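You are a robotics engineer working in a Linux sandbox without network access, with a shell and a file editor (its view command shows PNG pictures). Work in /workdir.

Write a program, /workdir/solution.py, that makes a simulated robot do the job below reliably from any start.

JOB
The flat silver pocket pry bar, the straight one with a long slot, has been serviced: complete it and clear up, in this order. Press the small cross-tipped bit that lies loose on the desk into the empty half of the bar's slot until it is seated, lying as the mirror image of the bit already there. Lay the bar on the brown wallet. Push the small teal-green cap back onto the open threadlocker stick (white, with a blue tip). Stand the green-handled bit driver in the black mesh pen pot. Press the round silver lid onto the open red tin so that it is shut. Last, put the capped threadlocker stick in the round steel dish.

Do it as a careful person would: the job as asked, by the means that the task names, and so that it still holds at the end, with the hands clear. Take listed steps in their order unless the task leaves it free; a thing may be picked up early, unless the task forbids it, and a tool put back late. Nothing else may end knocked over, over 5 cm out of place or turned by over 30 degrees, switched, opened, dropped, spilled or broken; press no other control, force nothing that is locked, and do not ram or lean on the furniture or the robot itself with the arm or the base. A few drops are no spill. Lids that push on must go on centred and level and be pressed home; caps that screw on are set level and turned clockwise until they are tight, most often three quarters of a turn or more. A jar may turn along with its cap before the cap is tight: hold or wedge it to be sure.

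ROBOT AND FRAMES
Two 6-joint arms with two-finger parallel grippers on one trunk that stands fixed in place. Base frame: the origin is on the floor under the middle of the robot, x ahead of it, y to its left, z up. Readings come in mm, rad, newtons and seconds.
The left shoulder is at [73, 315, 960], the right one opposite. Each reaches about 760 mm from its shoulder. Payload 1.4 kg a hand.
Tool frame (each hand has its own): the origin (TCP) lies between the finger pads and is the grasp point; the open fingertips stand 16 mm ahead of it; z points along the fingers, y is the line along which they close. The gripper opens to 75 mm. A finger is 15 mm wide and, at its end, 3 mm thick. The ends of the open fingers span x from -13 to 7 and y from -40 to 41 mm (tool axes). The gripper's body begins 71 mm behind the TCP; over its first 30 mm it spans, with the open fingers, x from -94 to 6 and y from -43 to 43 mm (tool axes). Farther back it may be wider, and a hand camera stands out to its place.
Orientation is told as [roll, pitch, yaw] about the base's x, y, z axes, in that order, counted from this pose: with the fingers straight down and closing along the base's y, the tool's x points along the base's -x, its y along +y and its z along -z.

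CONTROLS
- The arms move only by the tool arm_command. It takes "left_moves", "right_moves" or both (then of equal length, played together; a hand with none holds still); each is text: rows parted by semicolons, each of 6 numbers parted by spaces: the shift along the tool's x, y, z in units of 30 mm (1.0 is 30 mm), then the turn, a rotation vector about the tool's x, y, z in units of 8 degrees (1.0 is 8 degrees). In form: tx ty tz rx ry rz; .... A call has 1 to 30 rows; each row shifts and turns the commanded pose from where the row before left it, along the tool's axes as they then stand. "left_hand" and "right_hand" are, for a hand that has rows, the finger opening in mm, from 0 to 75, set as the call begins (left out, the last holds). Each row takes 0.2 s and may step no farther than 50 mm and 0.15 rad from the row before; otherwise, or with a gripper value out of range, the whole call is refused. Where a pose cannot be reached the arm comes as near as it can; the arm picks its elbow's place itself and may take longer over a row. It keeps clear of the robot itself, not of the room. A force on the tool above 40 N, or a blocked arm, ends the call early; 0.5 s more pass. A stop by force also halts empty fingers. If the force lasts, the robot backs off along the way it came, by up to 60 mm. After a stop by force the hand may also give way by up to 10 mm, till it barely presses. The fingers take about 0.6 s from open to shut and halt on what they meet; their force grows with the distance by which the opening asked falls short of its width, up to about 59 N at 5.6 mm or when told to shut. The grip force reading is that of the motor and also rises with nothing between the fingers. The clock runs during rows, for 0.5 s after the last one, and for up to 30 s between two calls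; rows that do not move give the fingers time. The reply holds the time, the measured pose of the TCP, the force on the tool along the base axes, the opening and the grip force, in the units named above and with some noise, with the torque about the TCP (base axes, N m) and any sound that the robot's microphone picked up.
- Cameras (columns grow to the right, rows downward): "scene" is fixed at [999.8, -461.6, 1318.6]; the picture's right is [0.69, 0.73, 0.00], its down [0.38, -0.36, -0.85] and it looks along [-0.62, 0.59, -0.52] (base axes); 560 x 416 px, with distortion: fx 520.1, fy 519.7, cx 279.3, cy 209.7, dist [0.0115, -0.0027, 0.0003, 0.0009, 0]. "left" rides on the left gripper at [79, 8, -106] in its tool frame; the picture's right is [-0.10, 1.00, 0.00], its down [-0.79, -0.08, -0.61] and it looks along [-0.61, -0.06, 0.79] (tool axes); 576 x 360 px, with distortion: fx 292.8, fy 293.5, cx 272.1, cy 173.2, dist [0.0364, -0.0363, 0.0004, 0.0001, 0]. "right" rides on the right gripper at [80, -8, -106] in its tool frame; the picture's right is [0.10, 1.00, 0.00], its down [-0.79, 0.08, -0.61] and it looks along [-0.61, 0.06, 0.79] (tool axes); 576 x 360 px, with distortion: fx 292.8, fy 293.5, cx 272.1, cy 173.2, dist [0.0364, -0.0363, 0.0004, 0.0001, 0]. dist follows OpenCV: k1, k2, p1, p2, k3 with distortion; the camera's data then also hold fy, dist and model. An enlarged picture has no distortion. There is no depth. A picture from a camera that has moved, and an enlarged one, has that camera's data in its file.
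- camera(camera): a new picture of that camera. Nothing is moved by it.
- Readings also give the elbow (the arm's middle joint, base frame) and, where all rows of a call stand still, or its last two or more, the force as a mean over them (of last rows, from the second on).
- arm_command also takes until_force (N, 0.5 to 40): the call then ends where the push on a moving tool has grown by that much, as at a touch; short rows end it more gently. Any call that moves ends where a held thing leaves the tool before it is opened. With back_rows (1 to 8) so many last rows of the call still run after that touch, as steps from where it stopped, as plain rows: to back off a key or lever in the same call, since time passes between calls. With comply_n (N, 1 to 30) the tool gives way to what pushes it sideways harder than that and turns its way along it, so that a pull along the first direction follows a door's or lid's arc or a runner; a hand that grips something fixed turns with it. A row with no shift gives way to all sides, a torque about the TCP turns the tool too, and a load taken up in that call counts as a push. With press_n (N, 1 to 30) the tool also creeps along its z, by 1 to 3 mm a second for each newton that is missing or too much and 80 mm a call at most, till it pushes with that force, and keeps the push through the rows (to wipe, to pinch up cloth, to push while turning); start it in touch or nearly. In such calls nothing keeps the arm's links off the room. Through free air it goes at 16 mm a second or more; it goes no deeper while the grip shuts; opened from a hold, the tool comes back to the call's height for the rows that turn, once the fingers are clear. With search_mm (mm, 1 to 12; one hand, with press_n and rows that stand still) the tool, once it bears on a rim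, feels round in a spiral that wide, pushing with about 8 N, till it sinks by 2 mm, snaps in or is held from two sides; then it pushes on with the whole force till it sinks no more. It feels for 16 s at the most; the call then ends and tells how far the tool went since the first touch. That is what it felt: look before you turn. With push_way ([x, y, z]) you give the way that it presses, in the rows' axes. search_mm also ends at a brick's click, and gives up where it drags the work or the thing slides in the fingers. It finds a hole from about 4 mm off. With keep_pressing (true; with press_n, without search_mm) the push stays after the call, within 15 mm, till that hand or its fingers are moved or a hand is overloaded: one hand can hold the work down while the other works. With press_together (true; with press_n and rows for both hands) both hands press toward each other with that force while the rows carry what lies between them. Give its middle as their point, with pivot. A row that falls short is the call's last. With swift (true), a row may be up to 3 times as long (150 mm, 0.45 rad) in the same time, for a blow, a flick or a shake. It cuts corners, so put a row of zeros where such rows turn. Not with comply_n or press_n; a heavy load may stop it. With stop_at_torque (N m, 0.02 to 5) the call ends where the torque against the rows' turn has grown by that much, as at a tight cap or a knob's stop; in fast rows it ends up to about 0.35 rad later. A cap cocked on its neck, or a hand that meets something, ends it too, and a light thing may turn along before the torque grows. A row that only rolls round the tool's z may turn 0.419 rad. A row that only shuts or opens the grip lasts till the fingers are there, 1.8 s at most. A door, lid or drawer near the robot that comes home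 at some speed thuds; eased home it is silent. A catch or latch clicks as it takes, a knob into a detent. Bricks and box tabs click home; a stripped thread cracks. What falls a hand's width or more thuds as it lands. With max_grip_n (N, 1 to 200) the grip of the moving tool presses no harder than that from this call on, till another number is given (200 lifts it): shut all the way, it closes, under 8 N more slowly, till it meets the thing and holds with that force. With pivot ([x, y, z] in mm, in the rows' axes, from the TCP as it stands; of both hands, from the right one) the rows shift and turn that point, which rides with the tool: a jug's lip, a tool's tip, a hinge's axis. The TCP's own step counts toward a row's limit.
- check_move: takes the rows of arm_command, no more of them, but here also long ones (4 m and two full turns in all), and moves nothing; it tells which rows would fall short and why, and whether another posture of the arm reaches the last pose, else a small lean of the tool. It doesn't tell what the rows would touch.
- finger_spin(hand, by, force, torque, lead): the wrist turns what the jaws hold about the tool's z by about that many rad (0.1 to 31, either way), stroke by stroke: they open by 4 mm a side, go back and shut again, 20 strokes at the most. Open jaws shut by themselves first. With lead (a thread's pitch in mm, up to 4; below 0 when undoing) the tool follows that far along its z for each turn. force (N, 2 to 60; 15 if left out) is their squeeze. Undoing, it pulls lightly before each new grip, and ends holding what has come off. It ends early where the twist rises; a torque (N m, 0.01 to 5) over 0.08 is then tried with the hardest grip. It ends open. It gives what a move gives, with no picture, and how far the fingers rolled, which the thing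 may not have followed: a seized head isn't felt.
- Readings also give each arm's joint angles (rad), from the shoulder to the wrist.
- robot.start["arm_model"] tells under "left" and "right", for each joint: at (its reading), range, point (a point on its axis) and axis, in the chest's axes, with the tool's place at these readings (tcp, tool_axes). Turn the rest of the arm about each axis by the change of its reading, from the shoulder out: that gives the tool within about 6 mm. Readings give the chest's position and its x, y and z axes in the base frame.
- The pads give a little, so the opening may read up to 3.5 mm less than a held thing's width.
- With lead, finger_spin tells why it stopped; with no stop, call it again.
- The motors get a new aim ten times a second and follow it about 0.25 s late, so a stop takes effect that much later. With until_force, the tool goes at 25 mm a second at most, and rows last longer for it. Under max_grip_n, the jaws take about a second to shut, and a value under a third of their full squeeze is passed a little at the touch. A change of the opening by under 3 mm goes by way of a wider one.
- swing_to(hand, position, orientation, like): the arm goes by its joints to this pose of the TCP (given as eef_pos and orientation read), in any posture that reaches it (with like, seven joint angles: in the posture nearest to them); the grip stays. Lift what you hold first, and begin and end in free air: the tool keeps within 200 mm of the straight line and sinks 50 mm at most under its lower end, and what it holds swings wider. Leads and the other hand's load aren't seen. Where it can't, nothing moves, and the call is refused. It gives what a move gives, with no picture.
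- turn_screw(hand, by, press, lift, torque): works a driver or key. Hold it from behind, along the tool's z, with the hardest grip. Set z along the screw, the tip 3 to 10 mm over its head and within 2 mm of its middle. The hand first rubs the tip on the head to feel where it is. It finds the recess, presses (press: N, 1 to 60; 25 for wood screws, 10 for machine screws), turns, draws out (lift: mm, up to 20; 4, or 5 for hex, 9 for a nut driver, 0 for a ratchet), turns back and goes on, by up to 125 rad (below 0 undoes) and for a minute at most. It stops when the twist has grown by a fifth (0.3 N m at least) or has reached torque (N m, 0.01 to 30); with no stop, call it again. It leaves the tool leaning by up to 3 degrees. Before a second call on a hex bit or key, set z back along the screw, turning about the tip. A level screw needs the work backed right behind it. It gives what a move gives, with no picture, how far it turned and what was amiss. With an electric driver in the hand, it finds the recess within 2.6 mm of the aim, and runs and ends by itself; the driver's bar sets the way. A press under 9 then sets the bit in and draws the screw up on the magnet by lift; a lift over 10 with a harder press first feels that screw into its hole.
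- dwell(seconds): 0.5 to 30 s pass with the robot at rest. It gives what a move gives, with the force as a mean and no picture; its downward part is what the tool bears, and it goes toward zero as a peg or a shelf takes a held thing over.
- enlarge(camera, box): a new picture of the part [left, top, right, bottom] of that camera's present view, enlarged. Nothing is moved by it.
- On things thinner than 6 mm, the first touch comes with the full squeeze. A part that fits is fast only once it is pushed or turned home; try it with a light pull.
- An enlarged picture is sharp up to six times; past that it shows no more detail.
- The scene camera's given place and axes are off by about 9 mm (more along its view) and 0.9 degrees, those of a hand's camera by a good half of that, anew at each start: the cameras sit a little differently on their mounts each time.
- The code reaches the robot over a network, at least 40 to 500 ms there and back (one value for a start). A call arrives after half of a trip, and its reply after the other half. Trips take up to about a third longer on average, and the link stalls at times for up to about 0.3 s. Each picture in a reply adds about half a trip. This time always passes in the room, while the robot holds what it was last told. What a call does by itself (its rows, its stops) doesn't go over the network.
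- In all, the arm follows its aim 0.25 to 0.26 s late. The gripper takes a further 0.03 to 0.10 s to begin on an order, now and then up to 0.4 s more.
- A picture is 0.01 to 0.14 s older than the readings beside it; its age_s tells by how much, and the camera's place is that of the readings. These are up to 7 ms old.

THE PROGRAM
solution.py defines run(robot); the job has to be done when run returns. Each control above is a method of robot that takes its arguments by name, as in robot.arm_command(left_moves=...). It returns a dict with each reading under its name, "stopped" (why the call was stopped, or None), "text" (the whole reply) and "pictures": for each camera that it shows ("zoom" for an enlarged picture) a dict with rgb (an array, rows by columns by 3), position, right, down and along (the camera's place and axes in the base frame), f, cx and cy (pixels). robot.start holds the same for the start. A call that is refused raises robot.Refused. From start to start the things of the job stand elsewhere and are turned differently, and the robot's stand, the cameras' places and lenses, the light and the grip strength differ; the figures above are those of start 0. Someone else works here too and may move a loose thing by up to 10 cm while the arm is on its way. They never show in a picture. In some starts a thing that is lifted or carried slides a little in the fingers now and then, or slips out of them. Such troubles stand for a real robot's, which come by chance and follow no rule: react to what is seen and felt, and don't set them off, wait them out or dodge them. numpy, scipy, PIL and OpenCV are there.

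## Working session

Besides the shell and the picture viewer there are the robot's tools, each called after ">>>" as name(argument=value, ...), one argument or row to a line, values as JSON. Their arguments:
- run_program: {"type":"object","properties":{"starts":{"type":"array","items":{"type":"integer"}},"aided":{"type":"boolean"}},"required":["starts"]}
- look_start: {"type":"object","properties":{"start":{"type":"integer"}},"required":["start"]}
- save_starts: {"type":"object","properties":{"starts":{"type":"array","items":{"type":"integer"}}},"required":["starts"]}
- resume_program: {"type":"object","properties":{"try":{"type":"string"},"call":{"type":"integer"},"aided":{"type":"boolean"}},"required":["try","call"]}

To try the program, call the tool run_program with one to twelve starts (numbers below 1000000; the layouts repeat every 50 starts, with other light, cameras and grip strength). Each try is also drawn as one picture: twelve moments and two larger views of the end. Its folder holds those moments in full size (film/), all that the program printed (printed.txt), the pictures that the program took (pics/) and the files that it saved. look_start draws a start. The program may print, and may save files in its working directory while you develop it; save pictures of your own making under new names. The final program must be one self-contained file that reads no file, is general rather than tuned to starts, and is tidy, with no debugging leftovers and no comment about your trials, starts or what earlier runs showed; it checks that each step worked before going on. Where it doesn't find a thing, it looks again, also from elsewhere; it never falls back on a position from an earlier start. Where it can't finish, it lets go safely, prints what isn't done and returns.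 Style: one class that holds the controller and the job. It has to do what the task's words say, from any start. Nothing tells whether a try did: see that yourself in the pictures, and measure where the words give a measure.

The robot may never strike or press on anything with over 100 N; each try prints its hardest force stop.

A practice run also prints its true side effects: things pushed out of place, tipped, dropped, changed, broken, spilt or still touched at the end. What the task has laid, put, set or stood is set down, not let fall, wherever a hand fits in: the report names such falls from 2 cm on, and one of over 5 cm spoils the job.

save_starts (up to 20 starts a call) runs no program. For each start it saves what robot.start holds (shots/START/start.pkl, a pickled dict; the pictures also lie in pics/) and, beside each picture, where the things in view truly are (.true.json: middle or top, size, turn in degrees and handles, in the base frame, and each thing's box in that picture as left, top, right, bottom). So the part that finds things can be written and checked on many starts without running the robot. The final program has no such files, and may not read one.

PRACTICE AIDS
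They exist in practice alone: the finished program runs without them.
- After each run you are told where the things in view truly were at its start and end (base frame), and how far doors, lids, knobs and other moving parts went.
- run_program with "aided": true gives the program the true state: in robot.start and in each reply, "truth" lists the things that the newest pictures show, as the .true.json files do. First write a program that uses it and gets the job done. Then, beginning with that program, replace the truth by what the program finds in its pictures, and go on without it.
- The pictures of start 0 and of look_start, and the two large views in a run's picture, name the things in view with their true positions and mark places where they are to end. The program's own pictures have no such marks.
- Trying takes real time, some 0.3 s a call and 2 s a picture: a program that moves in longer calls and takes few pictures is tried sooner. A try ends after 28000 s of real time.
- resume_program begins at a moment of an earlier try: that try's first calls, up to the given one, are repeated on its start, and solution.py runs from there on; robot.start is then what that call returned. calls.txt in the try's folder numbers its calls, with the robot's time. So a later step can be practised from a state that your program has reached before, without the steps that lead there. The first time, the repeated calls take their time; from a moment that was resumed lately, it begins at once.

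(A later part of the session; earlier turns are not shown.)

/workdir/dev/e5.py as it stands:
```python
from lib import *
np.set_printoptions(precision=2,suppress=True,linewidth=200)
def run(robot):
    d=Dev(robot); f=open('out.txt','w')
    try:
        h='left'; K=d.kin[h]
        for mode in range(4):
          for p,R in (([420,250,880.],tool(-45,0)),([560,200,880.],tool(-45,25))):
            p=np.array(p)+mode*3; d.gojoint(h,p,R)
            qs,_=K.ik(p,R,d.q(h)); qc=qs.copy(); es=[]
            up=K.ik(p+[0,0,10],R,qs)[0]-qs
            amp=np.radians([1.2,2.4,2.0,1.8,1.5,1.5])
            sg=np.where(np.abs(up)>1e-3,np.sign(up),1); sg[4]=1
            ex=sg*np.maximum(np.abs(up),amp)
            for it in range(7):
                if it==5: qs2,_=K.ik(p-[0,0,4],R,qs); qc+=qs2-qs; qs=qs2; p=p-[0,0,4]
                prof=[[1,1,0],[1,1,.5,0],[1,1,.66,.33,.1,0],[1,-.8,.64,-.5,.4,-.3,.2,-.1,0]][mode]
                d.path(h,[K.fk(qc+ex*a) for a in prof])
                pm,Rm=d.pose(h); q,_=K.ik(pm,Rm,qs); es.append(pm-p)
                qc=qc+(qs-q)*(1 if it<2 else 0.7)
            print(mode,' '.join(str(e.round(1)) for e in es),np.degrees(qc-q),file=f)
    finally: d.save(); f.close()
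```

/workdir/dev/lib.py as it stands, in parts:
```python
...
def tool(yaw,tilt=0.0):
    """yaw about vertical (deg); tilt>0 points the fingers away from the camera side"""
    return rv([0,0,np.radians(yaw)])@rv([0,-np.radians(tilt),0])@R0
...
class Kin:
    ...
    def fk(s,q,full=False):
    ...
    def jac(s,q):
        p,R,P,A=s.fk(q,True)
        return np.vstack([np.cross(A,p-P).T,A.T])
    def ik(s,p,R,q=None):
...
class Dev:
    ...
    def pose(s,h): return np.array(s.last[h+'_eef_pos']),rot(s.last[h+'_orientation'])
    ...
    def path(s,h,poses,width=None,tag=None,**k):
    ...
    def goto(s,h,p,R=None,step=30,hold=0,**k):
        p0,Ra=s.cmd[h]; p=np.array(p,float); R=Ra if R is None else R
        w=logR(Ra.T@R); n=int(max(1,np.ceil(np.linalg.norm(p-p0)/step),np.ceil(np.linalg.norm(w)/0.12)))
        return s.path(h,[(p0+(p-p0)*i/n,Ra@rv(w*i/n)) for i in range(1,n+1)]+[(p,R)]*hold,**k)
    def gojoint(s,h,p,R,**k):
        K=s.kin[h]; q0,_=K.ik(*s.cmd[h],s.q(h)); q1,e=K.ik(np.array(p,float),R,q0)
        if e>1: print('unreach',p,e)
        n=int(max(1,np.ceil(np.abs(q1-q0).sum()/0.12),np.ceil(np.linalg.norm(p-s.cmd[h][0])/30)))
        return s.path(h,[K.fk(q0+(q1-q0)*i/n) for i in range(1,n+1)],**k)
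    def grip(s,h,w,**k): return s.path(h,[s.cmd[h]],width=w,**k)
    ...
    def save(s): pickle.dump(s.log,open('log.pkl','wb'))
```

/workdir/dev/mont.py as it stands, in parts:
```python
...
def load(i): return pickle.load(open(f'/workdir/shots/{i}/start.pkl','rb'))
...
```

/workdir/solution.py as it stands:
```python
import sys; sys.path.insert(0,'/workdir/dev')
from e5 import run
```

>>> run_program(
  starts=[5,6],
)

```text
start 5: the program crashed; ended at 104 s after 58 calls; force stops 0; side effects: none; picture: runs/008_start5/film.png
truly, at the start (base frame, mm): pocket pry bar middle [412.0, 341.0, 764.0], turned -47.0 degrees; wallet middle [491.0, 156.0, 769.0], turned 43.0 degrees; threadlocker stick middle [431.0, -137.0, 794.0], turned -91.0 degrees; magnetic bit handle middle [370.0, -69.0, 771.0], turned 139.0 degrees; pen pot middle [606.0, -231.0, 809.0], turned -53.0 degrees; lever-lid tin middle [309.0, 84.0, 789.0], turned 139.0 degrees; steel parts dish middle [591.0, 24.0, 781.0], turned 42.0 degrees; tip-end screw middle [445.0, 305.0, 767.0], turned -47.0 degrees; pry bar cover plate middle [403.0, 350.0, 768.0], turned -47.0 degrees; flat bit middle [404.0, 349.0, 766.0], turned -47.0 degrees; notch screw middle [387.0, 368.0, 767.0], turned -47.0 degrees; socket-end screw middle [370.0, 386.0, 767.0], turned -47.0 degrees; cross bit middle [341.0, 214.0, 763.0], turned -45.0 degrees; tin lid middle [276.0, 177.0, 764.0], turned -45.0 degrees; threadlocker cap middle [503.0, -62.0, 772.0], turned -45.0 degrees; wristwatch middle [743.0, 474.0, 765.0], turned -48.0 degrees
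truly, at the end (base frame, mm): pocket pry bar middle [412.0, 341.0, 764.0], turned -47.0 degrees; wallet middle [491.0, 156.0, 769.0], turned 43.0 degrees; threadlocker stick middle [431.0, -137.0, 794.0], turned -91.0 degrees; magnetic bit handle middle [370.0, -69.0, 771.0], turned 139.0 degrees; pen pot middle [606.0, -231.0, 809.0], turned -53.0 degrees; lever-lid tin middle [309.0, 84.0, 789.0], turned 139.0 degrees; steel parts dish middle [591.0, 24.0, 781.0], turned 42.0 degrees; tip-end screw middle [445.0, 305.0, 767.0], turned -47.0 degrees; flat bit middle [404.0, 349.0, 766.0], turned -47.0 degrees; pry bar cover plate middle [403.0, 350.0, 768.0], turned -47.0 degrees; cross bit middle [341.0, 214.0, 763.0], turned -45.0 degrees; notch screw middle [387.0, 368.0, 767.0], turned -47.0 degrees; size eight star bit middle [816.0, 205.0, 783.0], turned 45.0 degrees; threadlocker cap middle [503.0, -62.0, 772.0], turned -45.0 degrees; size ten star bit middle [833.0, 188.0, 783.0], turned 45.0 degrees; two millimetre hex bit middle [834.0, 223.0, 783.0], turned 45.0 degrees
Traceback (most recent call last):
  File "/workdir/dev/e5.py", line 18, in run
    d.path(h,[K.fk(qc+ex*a) for a in prof])
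    ~~~~~~^^^^^^^^^^^^^^^^^^^^^^^^^^^^^^^^^
  File "/workdir/dev/lib.py", line 74, in path
    r=s.call('arm_command',tag,**a,**k)
  File "/workdir/dev/lib.py", line 60, in call
    r=getattr(s.r,name)(**k)
Refused: row 2 steps farther than a row can; nothing moved

start 6: the program crashed; ended at 110 s after 58 calls; force stops 0; side effects: none; picture: runs/008_start6/film.png
truly, at the start (base frame, mm): pocket pry bar middle [601.0, 300.0, 764.0], turned -92.0 degrees; wallet middle [524.0, 115.0, 769.0], turned -126.0 degrees; threadlocker stick middle [402.0, -15.0, 794.0], turned -95.0 degrees; magnetic bit handle middle [258.0, 53.0, 771.0], turned -68.0 degrees; pen pot middle [441.0, -260.0, 809.0], turned 34.0 degrees; lever-lid tin middle [378.0, 83.0, 789.0], turned 71.0 degrees; steel parts dish middle [543.0, -81.0, 781.0], turned -15.0 degrees; tin lid middle [370.0, 280.0, 764.0], turned -90.0 degrees; cross bit middle [461.0, 260.0, 763.0], turned -90.0 degrees; right cross screw middle [579.0, -288.0, 777.0], turned -84.0 degrees; left cross screw middle [576.0, -264.0, 777.0], turned -84.0 degrees; left slotted screw middle [581.0, -312.0, 777.0], turned -84.0 degrees; screw test block middle [580.0, -300.0, 770.0], turned -84.0 degrees; right slotted screw middle [584.0, -336.0, 777.0], turned -84.0 degrees; pry bar cover plate middle [601.0, 312.0, 768.0], turned -92.0 degrees; flat bit middle [601.0, 311.0, 766.0], turned -92.0 degrees
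truly, at the end (base frame, mm): pocket pry bar middle [601.0, 300.0, 764.0], turned -92.0 degrees; wallet middle [524.0, 115.0, 769.0], turned -126.0 degrees; threadlocker stick middle [402.0, -15.0, 794.0], turned -95.0 degrees; magnetic bit handle middle [258.0, 53.0, 771.0], turned -68.0 degrees; pen pot middle [441.0, -260.0, 809.0], turned 34.0 degrees; lever-lid tin middle [378.0, 83.0, 789.0], turned 71.0 degrees; steel parts dish middle [543.0, -81.0, 781.0], turned -15.0 degrees; flat bit middle [601.0, 311.0, 766.0], turned -92.0 degrees; pry bar cover plate middle [601.0, 312.0, 768.0], turned -92.0 degrees; cross bit middle [461.0, 260.0, 763.0], turned -90.0 degrees; socket-end screw middle [603.0, 361.0, 767.0], turned -92.0 degrees; right cross screw middle [579.0, -288.0, 777.0], turned -84.0 degrees; left cross screw middle [576.0, -264.0, 777.0], turned -84.0 degrees; left slotted screw middle [581.0, -312.0, 777.0], turned -84.0 degrees; screw test block middle [580.0, -300.0, 770.0], turned -84.0 degrees; right slotted screw middle [584.0, -336.0, 777.0], turned -84.0 degrees
Traceback (most recent call last):
  File "/workdir/dev/e5.py", line 18, in run
    d.path(h,[K.fk(qc+ex*a) for a in prof])
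    ~~~~~~^^^^^^^^^^^^^^^^^^^^^^^^^^^^^^^^^
  File "/workdir/dev/lib.py", line 74, in path
    r=s.call('arm_command',tag,**a,**k)
  File "/workdir/dev/lib.py", line 60, in call
    r=getattr(s.r,name)(**k)
Refused: row 2 steps farther than a row can; nothing moved
```

```bash
cd /workdir; cat runs/008*/out.txt
```

```text
0 [ 0.4 -3.9  6. ] [2.9 0.8 0.9] [-0.7 -0.4 -0.3] [ 0.   0.5 -0.2] [-0.2  0.2  0.3] [-1.2  0.6  0. ] [ 0.8  0.4 -0.1] [-0.29  0.06  1.51 -1.09 -0.31 -0.29]
0 [-0.7 -0.8  4.2] [-0.6 -1.9  2.5] [1.6 1.1 4. ] [ 0.3 -0.2  1.7] [ 1.   1.4 -1.5] [ 0.  -0.1 -0.7] [-0.3 -1.  -0.2] [-0.21  1.1  -0.12  0.02  0.24 -0.33]
1 [ 0.3 -0.8  5.7] [ 0.7 -0.2  0.2] [-0.5 -1.  -0.6] [ 0.2 -0.2  0.8] [-0.9  0.3 -1.4] [ 0.4  1.4 -0.1] [2.2 0.5 1.1] [0.16 0.87 0.46 0.09 0.09 0.37]
1 [1.9 0.8 7.9] [ 0.5 -1.5  1.8] [0.9 0.1 1.2] [-2.5  0.3 -3.4] [-0.1 -1.  -3.5] [ 1.8 -2.3  2.2] [0.  2.3 3.1] [ 0.19  0.92  1.01 -0.85  0.03 -0.04]
2 [ 1.6 -0.4  4.8] [ 0.4  0.1 -1.2] [-0.5 -0.9 -0.2] [-0.6  1.3 -0.1] [ 0.1 -0.3  1.6] [ 0.7 -0.2  1.5] [-0.4  0.5 -1.9] [ 0.15  0.49 -0.13  0.32  0.03 -0.34]
2 [1.2 0.3 7.3] [ 0.3 -1.9  0.8] [ 0.3  1.1 -1.5] [-0.6  0.5 -1. ] [-2.2  0.8 -1.8] [ 1.1 -0.6  0.2] [ 0.8 -1.3  2.9] [-0.32  1.12  0.07  0.21 -0.37 -0.64]
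3 [-0.2 -1.  -1.3] [ 1.1  0.6 -1.1] [-0.8  1.   2. ] [-0.8  1.  -0.6] [-1.1  0.7 -0.1] [-0.1 -2.   3.8] [-1.6 -0.2  0.7] [-0.09  0.91 -0.88 -0.06  0.08 -0.15]
0 [ 1.3 -1.6  5.5] [ 0.9 -0.6  1.2] [ 0.2  0.5 -1.5] [-0.5  0.5 -0.3] [ 0.1 -1.4  1.2] [0.3 0.5 0.7] [0.4 0.5 0.4] [-0.21  0.69  0.8  -0.49 -0.26 -0.12]
0 [ 1.5 -2.7 10.2] [-0.6  0.6 -4.4] [ 1.7 -0.9  7. ] [-1.6  0.4 -0.5] [-0.6  0.8 -0.3] [-0.7 -1.3 -0.8] [ 0.5 -0.1 -2.1] [-0.44  0.78 -0.17  0.41 -0.52 -0.68]
1 [ 0.8 -1.6  5.6] [0.4 0.5 0.1] [0.  0.4 1.6] [ 0.2 -0.5 -0.1] [ 0.3  0.4 -0.4] [0.5 0.  0.4] [-2.1  0.2 -3. ] [-0.27  0.56 -0.5   0.11 -0.34 -0.21]
1 [ 0.2 -1.5  6.9] [0.9 0.7 2.5] [-0.4 -0.7 -1.5] [ 0.3 -0.9  0.5] [1.2 0.6 1.6] [-1.3  0.   0.2] [-0.4 -0.6 -3.4] [-0.46  0.65 -0.3   0.33 -0.56  0.02]
2 [-0.4 -1.1  3.5] [0.8 1.1 1.8] [-0.6  0.  -1.9] [ 1.6 -0.1  1.4] [ 0.1 -0.4 -0.3] [-0.5 -0.3  0.6] [-0.7 -0.5 -1.2] [-0.4   0.86 -0.56  0.45 -0.52 -0.61]
2 [ 1.  -1.5  8.1] [-0.1  0.7 -0.2] [-0.2 -0.1 -0.2] [0.3 0.4 0.4] [-0.3  0.  -1.1] [-0.2  0.  -1.2] [-2.5 -0.2 -3.8] [-0.28  0.68 -1.15  0.3  -0.47 -0.52]
3 [-0.6  0.8 -0.4] [ 0.5 -0.1  0. ] [-1.4 -0.1 -1.7] [ 0.2 -0.1  1.1] [ 0.3 -0.5 -1.9] [0.  1.1 1.4] [0.5 0.6 0. ] [ 0.28  0.22 -0.59  0.62 -0.05  0.09]
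```

```bash
cd /workdir; for r in runs/006*; do stat -c '%y %n' $r/solution.py $r/log.pkl $r/film.png | cut -c12-19,36-; done; cd dev; cat > a5.py <<'E'
from lib import *
import glob
np.set_printoptions(precision=2,suppress=True,linewidth=200)
for f in sorted(glob.glob('../runs/00[678]*/log.pkl')):
    L=pickle.load(open(f,'rb')); h='left'; K=Kin(L[0][2],h); E=[];Tq=[]
    for n,k,r,cmd in L:
        if n=='arm_command' and h+'_moves' in k:
            q=np.array(r[h+'_joint angles'])[J]; qc,e=K.ik(*cmd[h],q)
            if e>0.5: continue
            w=np.r_[np.array(r[h+'_wrist_force'])/1000,r[h+'_torque']]
            E.append(qc-q); Tq.append(K.jac(q).T@w)
    E=np.array(E);Tq=np.array(Tq)
    fit=np.array([np.polyfit(E[:,j],Tq[:,j],1) for j in range(6)])
    print(f[8:20],len(E),'K',-fit[:,0],'off',fit[:,1],'corr',np.array([np.corrcoef(E[:,j],Tq[:,j])[0,1] for j in range(6)]),'max e',np.degrees(np.percentile(np.abs(E),90,axis=0)))
E
python3 a5.py
```

```text
19:36:49 runs/006_start1/solution.py
19:41:10 runs/006_start1/log.pkl
00:00:00 runs/006_start1/film.png
19:36:49 runs/006_start10/solution.py
19:41:05 runs/006_start10/log.pkl
00:00:00 runs/006_start10/film.png
19:36:44 runs/006_start2/solution.py
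19:41:02 runs/006_start2/log.pkl
00:00:00 runs/006_start2/film.png
19:36:47 runs/006_start3/solution.py
19:41:28 runs/006_start3/log.pkl
00:00:00 runs/006_start3/film.png
006_start1/l 20 K [ 60.73 -21.19  64.75 -78.79   0.74  13.89] off [ 0.19  0.08 -0.11  0.19 -0.05 -0.  ] corr [-0.68  0.4  -0.65  0.63 -0.02 -0.41] max e [0.36 1.18 1.19 0.72 0.51 0.41]
006_start10/ 21 K [ 32.74 -20.95  38.06 -28.81   2.68  21.86] off [-0.06  0.13  0.11  0.17  0.02  0.02] corr [-0.57  0.52 -0.47  0.3  -0.1  -0.6 ] max e [0.55 0.81 0.62 0.66 0.47 0.29]
006_start2/l 20 K [ 38.51 -11.75  78.94 -17.85 -10.61   9.71] off [-0.03  0.01 -0.09  0.08  0.04 -0.01] corr [-0.62  0.2  -0.6   0.14  0.3  -0.43] max e [0.55 1.01 0.88 0.61 0.48 0.58]
006_start3/l 21 K [  0.31  -5.69  38.92 -63.21  -0.33   0.35] off [ 0.01  0.16  0.37  0.18  0.01 -0.  ] corr [-0.04  0.17 -0.45  0.29  0.03 -0.15] max e [0.33 1.09 0.8  0.48 0.46 0.45]
007_start5/l 38 K [ 53.32 -45.03 132.4  -89.7  -10.45  -4.69] off [ 0.01  0.18 -0.05  0.09 -0.03  0.03] corr [-0.63  0.84 -0.78  0.58  0.51  0.36] max e [0.33 0.75 0.69 0.52 0.45 0.46]
008_start5/l 57 K [18.08 19.29 18.49 30.02 -3.16  4.99] off [ 0.18 -0.22 -0.22  0.06 -0.06  0.03] corr [-0.25 -0.26 -0.12 -0.15  0.13 -0.15] max e [0.39 1.25 0.69 0.44 0.4  0.47]
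008_start6/l 57 K [30.04 25.03 83.48 24.62 -7.34 -1.91] off [ 0.13  0.04 -0.06  0.3  -0.02  0.09] corr [-0.34 -0.28 -0.42 -0.1   0.29  0.05] max e [0.35 1.11 0.6  0.4  0.53 0.41]
```

```bash
cd /workdir
cat > dev/e6.py <<'E'
from lib import *
np.set_printoptions(precision=2,suppress=True,linewidth=200)
def run(robot):
    d=Dev(robot); f=open('out.txt','w'); out=[]
    try:
        h='left'; K=d.kin[h]
        d.gojoint(h,np.array([420,250,880.]),tool(-45,5)); d.grip(h,75)
        rng=np.random.default_rng(0)
        for mode,js in enumerate(([3,4],[3,4],[0,1],[2,5])):
          for it in range(26):
            q,_=K.ik(*d.pose(h),d.q(h)); p0=d.pose(h)[0]
            A=np.zeros(6); A[js]=rng.uniform(0.3,1.5,2)*rng.choice([-1,1],2); A[1]*=1.5
            a=np.radians(A)
            rows=[q+a,q,q] if mode!=1 else [q+a,q+a,q+a,q,q]
            d.path(h,[K.fk(x) for x in rows])
            q1,_=K.ik(*d.pose(h),q); out.append((mode,A,np.degrees(q1-q),d.pose(h)[0]-p0))
        pickle.dump(out,open('o.pkl','wb'))
        # stiffness: press on the desk
        d.grip(h,0); d.gojoint(h,np.array([330,400,810.]),tool(0,0))
        for z in (795,785,775,765,755,745,735,725,715,745,775,800):
            r=d.goto(h,[330,400,z],step=5,hold=2)
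            q=d.q(h); qc,_=K.ik(*d.cmd[h],q); w=np.r_[np.array(r['left_mean force'])/1000,r['left_torque']]
            print(z,d.pose(h)[0],r['left_mean force'],np.degrees(qc-q),K.jac(q).T@w,r['stopped'],file=f)
    finally: d.save(); f.close()
E
sed -i 's/e5/e6/' solution.py
```

```text
(no output)
```

>>> run_program(
  starts=[1,7],
)

```text
start 1: the program crashed; ended at 162 s after 117 calls; force stops 1, the hardest at 41 N; side effects: none; picture: runs/009_start1/film.png
truly, at the start (base frame, mm): pocket pry bar middle [475.0, 263.0, 764.0], turned -47.0 degrees; wallet middle [540.0, 106.0, 769.0], turned -45.0 degrees; threadlocker stick middle [498.0, -127.0, 794.0], turned -94.0 degrees; magnetic bit handle middle [530.0, -249.0, 771.0], turned 123.0 degrees; pen pot middle [764.0, -274.0, 809.0], turned -175.0 degrees; lever-lid tin middle [437.0, 3.0, 789.0], turned -152.0 degrees; steel parts dish middle [761.0, -1.0, 781.0], turned 156.0 degrees; socket-end screw middle [434.0, 308.0, 767.0], turned -47.0 degrees; notch screw middle [451.0, 290.0, 767.0], turned -47.0 degrees; pry bar cover plate middle [467.0, 272.0, 768.0], turned -47.0 degrees; flat bit middle [468.0, 271.0, 766.0], turned -47.0 degrees; cross bit middle [404.0, 136.0, 763.0], turned -45.0 degrees; tin lid middle [346.0, 106.0, 764.0], turned -45.0 degrees; threadlocker cap middle [567.0, -140.0, 772.0], turned -45.0 degrees; bunch of keys middle [700.0, 544.0, 763.0], turned -15.0 degrees; vernier calliper middle [70.0, 497.0, 763.0], turned -45.0 degrees
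truly, at the end (base frame, mm): pocket pry bar middle [475.0, 263.0, 764.0], turned -47.0 degrees; wallet middle [540.0, 106.0, 769.0], turned -45.0 degrees; threadlocker stick middle [498.0, -127.0, 794.0], turned -94.0 degrees; magnetic bit handle middle [530.0, -249.0, 771.0], turned 123.0 degrees; pen pot middle [764.0, -274.0, 809.0], turned -175.0 degrees; lever-lid tin middle [437.0, 3.0, 789.0], turned -152.0 degrees; steel parts dish middle [761.0, -1.0, 781.0], turned 156.0 degrees; socket-end screw middle [434.0, 308.0, 767.0], turned -47.0 degrees; notch screw middle [451.0, 290.0, 767.0], turned -47.0 degrees; pry bar cover plate middle [467.0, 272.0, 768.0], turned -47.0 degrees; flat bit middle [468.0, 271.0, 766.0], turned -47.0 degrees; threadlocker cap middle [567.0, -140.0, 772.0], turned -45.0 degrees; cross bit middle [404.0, 136.0, 763.0], turned -45.0 degrees; vernier calliper middle [70.0, 497.0, 763.0], turned -45.0 degrees; tin lid middle [346.0, 106.0, 764.0], turned -45.0 degrees; bunch of keys middle [700.0, 544.0, 763.0], turned -15.0 degrees
STOP stopped in row 4 (left hand): the force on the tool passed its limit at 41 N (the readings are from after the stop); the commanded pose is now the measured one
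Traceback (most recent call last):
  File "/workdir/dev/e6.py", line 22, in run
    q=d.q(h); qc,_=K.ik(*d.cmd[h],q); w=np.r_[np.array(r['left_mean force'])/1000,r['left_torque']]
                                                       ~^^^^^^^^^^^^^^^^^^^
KeyError: 'left_mean force'

start 7: the program crashed; ended at 169 s after 117 calls; force stops 1, the hardest at 41 N; side effects: none; picture: runs/009_start7/film.png
truly, at the start (base frame, mm): pocket pry bar middle [616.0, 200.0, 764.0], turned -92.0 degrees; wallet middle [531.0, 51.0, 769.0], turned -176.0 degrees; threadlocker stick middle [410.0, -95.0, 794.0], turned -37.0 degrees; magnetic bit handle middle [291.0, -55.0, 771.0], turned -21.0 degrees; pen pot middle [457.0, -246.0, 809.0], turned -43.0 degrees; lever-lid tin middle [304.0, 75.0, 789.0], turned -21.0 degrees; steel parts dish middle [632.0, -136.0, 781.0], turned 123.0 degrees; tin lid middle [370.0, 180.0, 764.0], turned -90.0 degrees; threadlocker cap middle [396.0, -150.0, 772.0], turned -90.0 degrees; cross bit middle [476.0, 160.0, 763.0], turned -90.0 degrees; left cross screw middle [576.0, -364.0, 777.0], turned -84.0 degrees; right cross screw middle [579.0, -388.0, 777.0], turned -84.0 degrees; screw test block middle [580.0, -400.0, 770.0], turned -84.0 degrees; left slotted screw middle [581.0, -412.0, 777.0], turned -84.0 degrees; pry bar cover plate middle [616.0, 212.0, 768.0], turned -92.0 degrees; flat bit middle [616.0, 211.0, 766.0], turned -92.0 degrees
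truly, at the end (base frame, mm): pocket pry bar middle [616.0, 200.0, 764.0], turned -92.0 degrees; wallet middle [531.0, 51.0, 769.0], turned -176.0 degrees; threadlocker stick middle [410.0, -95.0, 794.0], turned -37.0 degrees; magnetic bit handle middle [291.0, -55.0, 771.0], turned -21.0 degrees; pen pot middle [457.0, -246.0, 809.0], turned -43.0 degrees; lever-lid tin middle [304.0, 75.0, 789.0], turned -21.0 degrees; steel parts dish middle [632.0, -136.0, 781.0], turned 123.0 degrees; threadlocker cap middle [396.0, -150.0, 772.0], turned -90.0 degrees; left cross screw middle [576.0, -364.0, 777.0], turned -84.0 degrees; tin lid middle [370.0, 180.0, 764.0], turned -90.0 degrees; right cross screw middle [579.0, -388.0, 777.0], turned -84.0 degrees; screw test block middle [580.0, -400.0, 770.0], turned -84.0 degrees; left slotted screw middle [581.0, -412.0, 777.0], turned -84.0 degrees; cross bit middle [476.0, 160.0, 763.0], turned -90.0 degrees; vernier calliper middle [494.0, 652.0, 763.0], turned -90.0 degrees; marker pen middle [640.0, -500.0, 769.0], turned 2.0 degrees
STOP stopped in row 3 (left hand): the force on the tool passed its limit at 41 N (the readings are from after the stop); the commanded pose is now the measured one
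Traceback (most recent call last):
  File "/workdir/dev/e6.py", line 22, in run
    q=d.q(h); qc,_=K.ik(*d.cmd[h],q); w=np.r_[np.array(r['left_mean force'])/1000,r['left_torque']]
                                                       ~^^^^^^^^^^^^^^^^^^^
KeyError: 'left_mean force'
```

```bash
cd /workdir; cat runs/009*/out.txt; python3 - <<'E'
import pickle,glob,numpy as np,cv2
im=np.full((600,1600,3),255,np.uint8)
for r,f in enumerate(sorted(glob.glob('runs/009*/o.pkl'))):
    o=pickle.load(open(f,'rb')); k=0
    for mode,js in enumerate(([3,4],[3,4],[0,1],[2,5])):
        for j in js:
            x0,y0=k*200+100,r*300+150; k+=1
            cv2.line(im,(x0-95,y0),(x0+95,y0),(200,200,200));cv2.line(im,(x0,y0-140),(x0,y0+140),(200,200,200)); cv2.putText(im,f'm{mode} j{j+1}',(x0-90,y0-120),0,.5,(0,0,0))
            for t in(-1,1): cv2.line(im,(x0+t*45,y0-4),(x0+t*45,y0+4),(0,0,0)); cv2.line(im,(x0-4,y0+t*60),(x0+4,y0+t*60),(0,0,0))
            for m,A,dq,dp in o:
                if m==mode: cv2.circle(im,(int(x0+A[j]*45),int(y0-dq[j]*120)),2,(0,0,255),-1)
    print(np.std([dq for m,A,dq,dp in o if m==0],0).round(2))
cv2.imwrite('view/m.png',im)
E
```

```text
795 [333.3 398.8 799. ] [-0.7, -0.92, 1.96] [-0.26  0.37  0.7  -0.8   0.27  0.04] [ 0.21 -0.38  0.07  0.31 -0.13  0.01] None
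785 [332.3 399.3 789.5] [-0.64, -0.81, 2.24] [-0.2   0.46  0.58 -0.88  0.27  0.15] [ 0.18 -0.35  0.12  0.41 -0.08  0.02] None
775 [332.4 399.2 779.4] [-0.1, -0.47, 1.75] [-0.2   0.62  0.54 -0.83  0.27  0.15] [ 0.14 -0.38 -0.1   0.18 -0.07  0.  ] None
765 [333.3 399.1 775.2] [-0.15, -0.31, 7.85] [-0.2   1.41  0.88 -2.07  0.27  0.04] [ 0.11 -2.04 -0.97  0.41  0.01 -0.02] None
755 [333.1 399.5 774.7] [-1.59, -1.23, 14.21] [-0.2   2.94  1.24 -3.97  0.27  0.15] [ 0.2  -3.49 -1.21  1.04  0.02  0.04] None
745 [333.  399.5 774. ] [-2.6, -1.62, 20.99] [-0.2   4.36  1.85 -6.17  0.27  0.15] [ 0.23 -5.11 -1.68  1.61  0.09  0.03] None
735 [333.  399.6 773.5] [-2.87, -2.21, 27.73] [-0.2   5.89  2.2  -8.29  0.22  0.04] [ 0.39 -6.91 -2.48  1.96  0.06  0.03] None
725 [331.6 399.2 770.2] [-3.94, -2.02, 33.6] [ -0.2    6.78   2.58 -10.47   0.1    0.04] [ 0.2  -8.51 -2.97  2.29  0.19  0.06] None
795 [331.8 398.9 797.3] [-0.11, -0.22, 1.92] [-0.21  0.57 -0.08  0.12  0.28  0.2 ] [ 0.1  -0.44 -0.18  0.17 -0.06 -0.04] None
785 [331.7 399.4 786.5] [-1.24, -0.88, 1.51] [-0.09  0.32 -0.09  0.15  0.22  0.32] [ 0.13 -0.14  0.38  0.42 -0.06  0.03] None
775 [332.6 399.4 778.9] [0.14, -0.09, 2.12] [-0.21  0.65  0.16 -0.32  0.22  0.32] [ 0.07 -0.57 -0.32  0.08 -0.04 -0.03] None
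765 [333.  399.  775.9] [-0.73, -0.07, 8.07] [-0.26  1.78  0.49 -1.67  0.22  0.15] [ 0.01 -2.06 -0.87  0.48  0.07 -0.06] None
755 [333.1 399.3 775.1] [-3.48, -0.91, 14.73] [-0.26  3.32  0.85 -3.57  0.22  0.15] [-0.03 -3.44 -0.73  1.32  0.12 -0.03] None
745 [332.8 400.4 774.4] [-4.18, -2.29, 22.24] [-0.09  4.62  1.47 -5.89  0.22  0.15] [ 0.23 -5.34 -1.39  1.83  0.09  0.08] None
735 [332.7 400.4 773.8] [-3.65, -2.15, 28.98] [-0.09  5.98  2.11 -8.29  0.1   0.15] [ 0.29 -7.24 -2.5   2.04  0.08  0.03] None
725 [331.  399.8 770.6] [-3.42, -1.91, 34.48] [ -0.09   6.87   2.49 -10.42   0.1    0.15] [ 0.22 -8.77 -3.25  2.26  0.15  0.05] None
[0.09 0.06 0.09 0.23 0.23 0.09]
[0.07 0.06 0.11 0.27 0.23 0.09]
```

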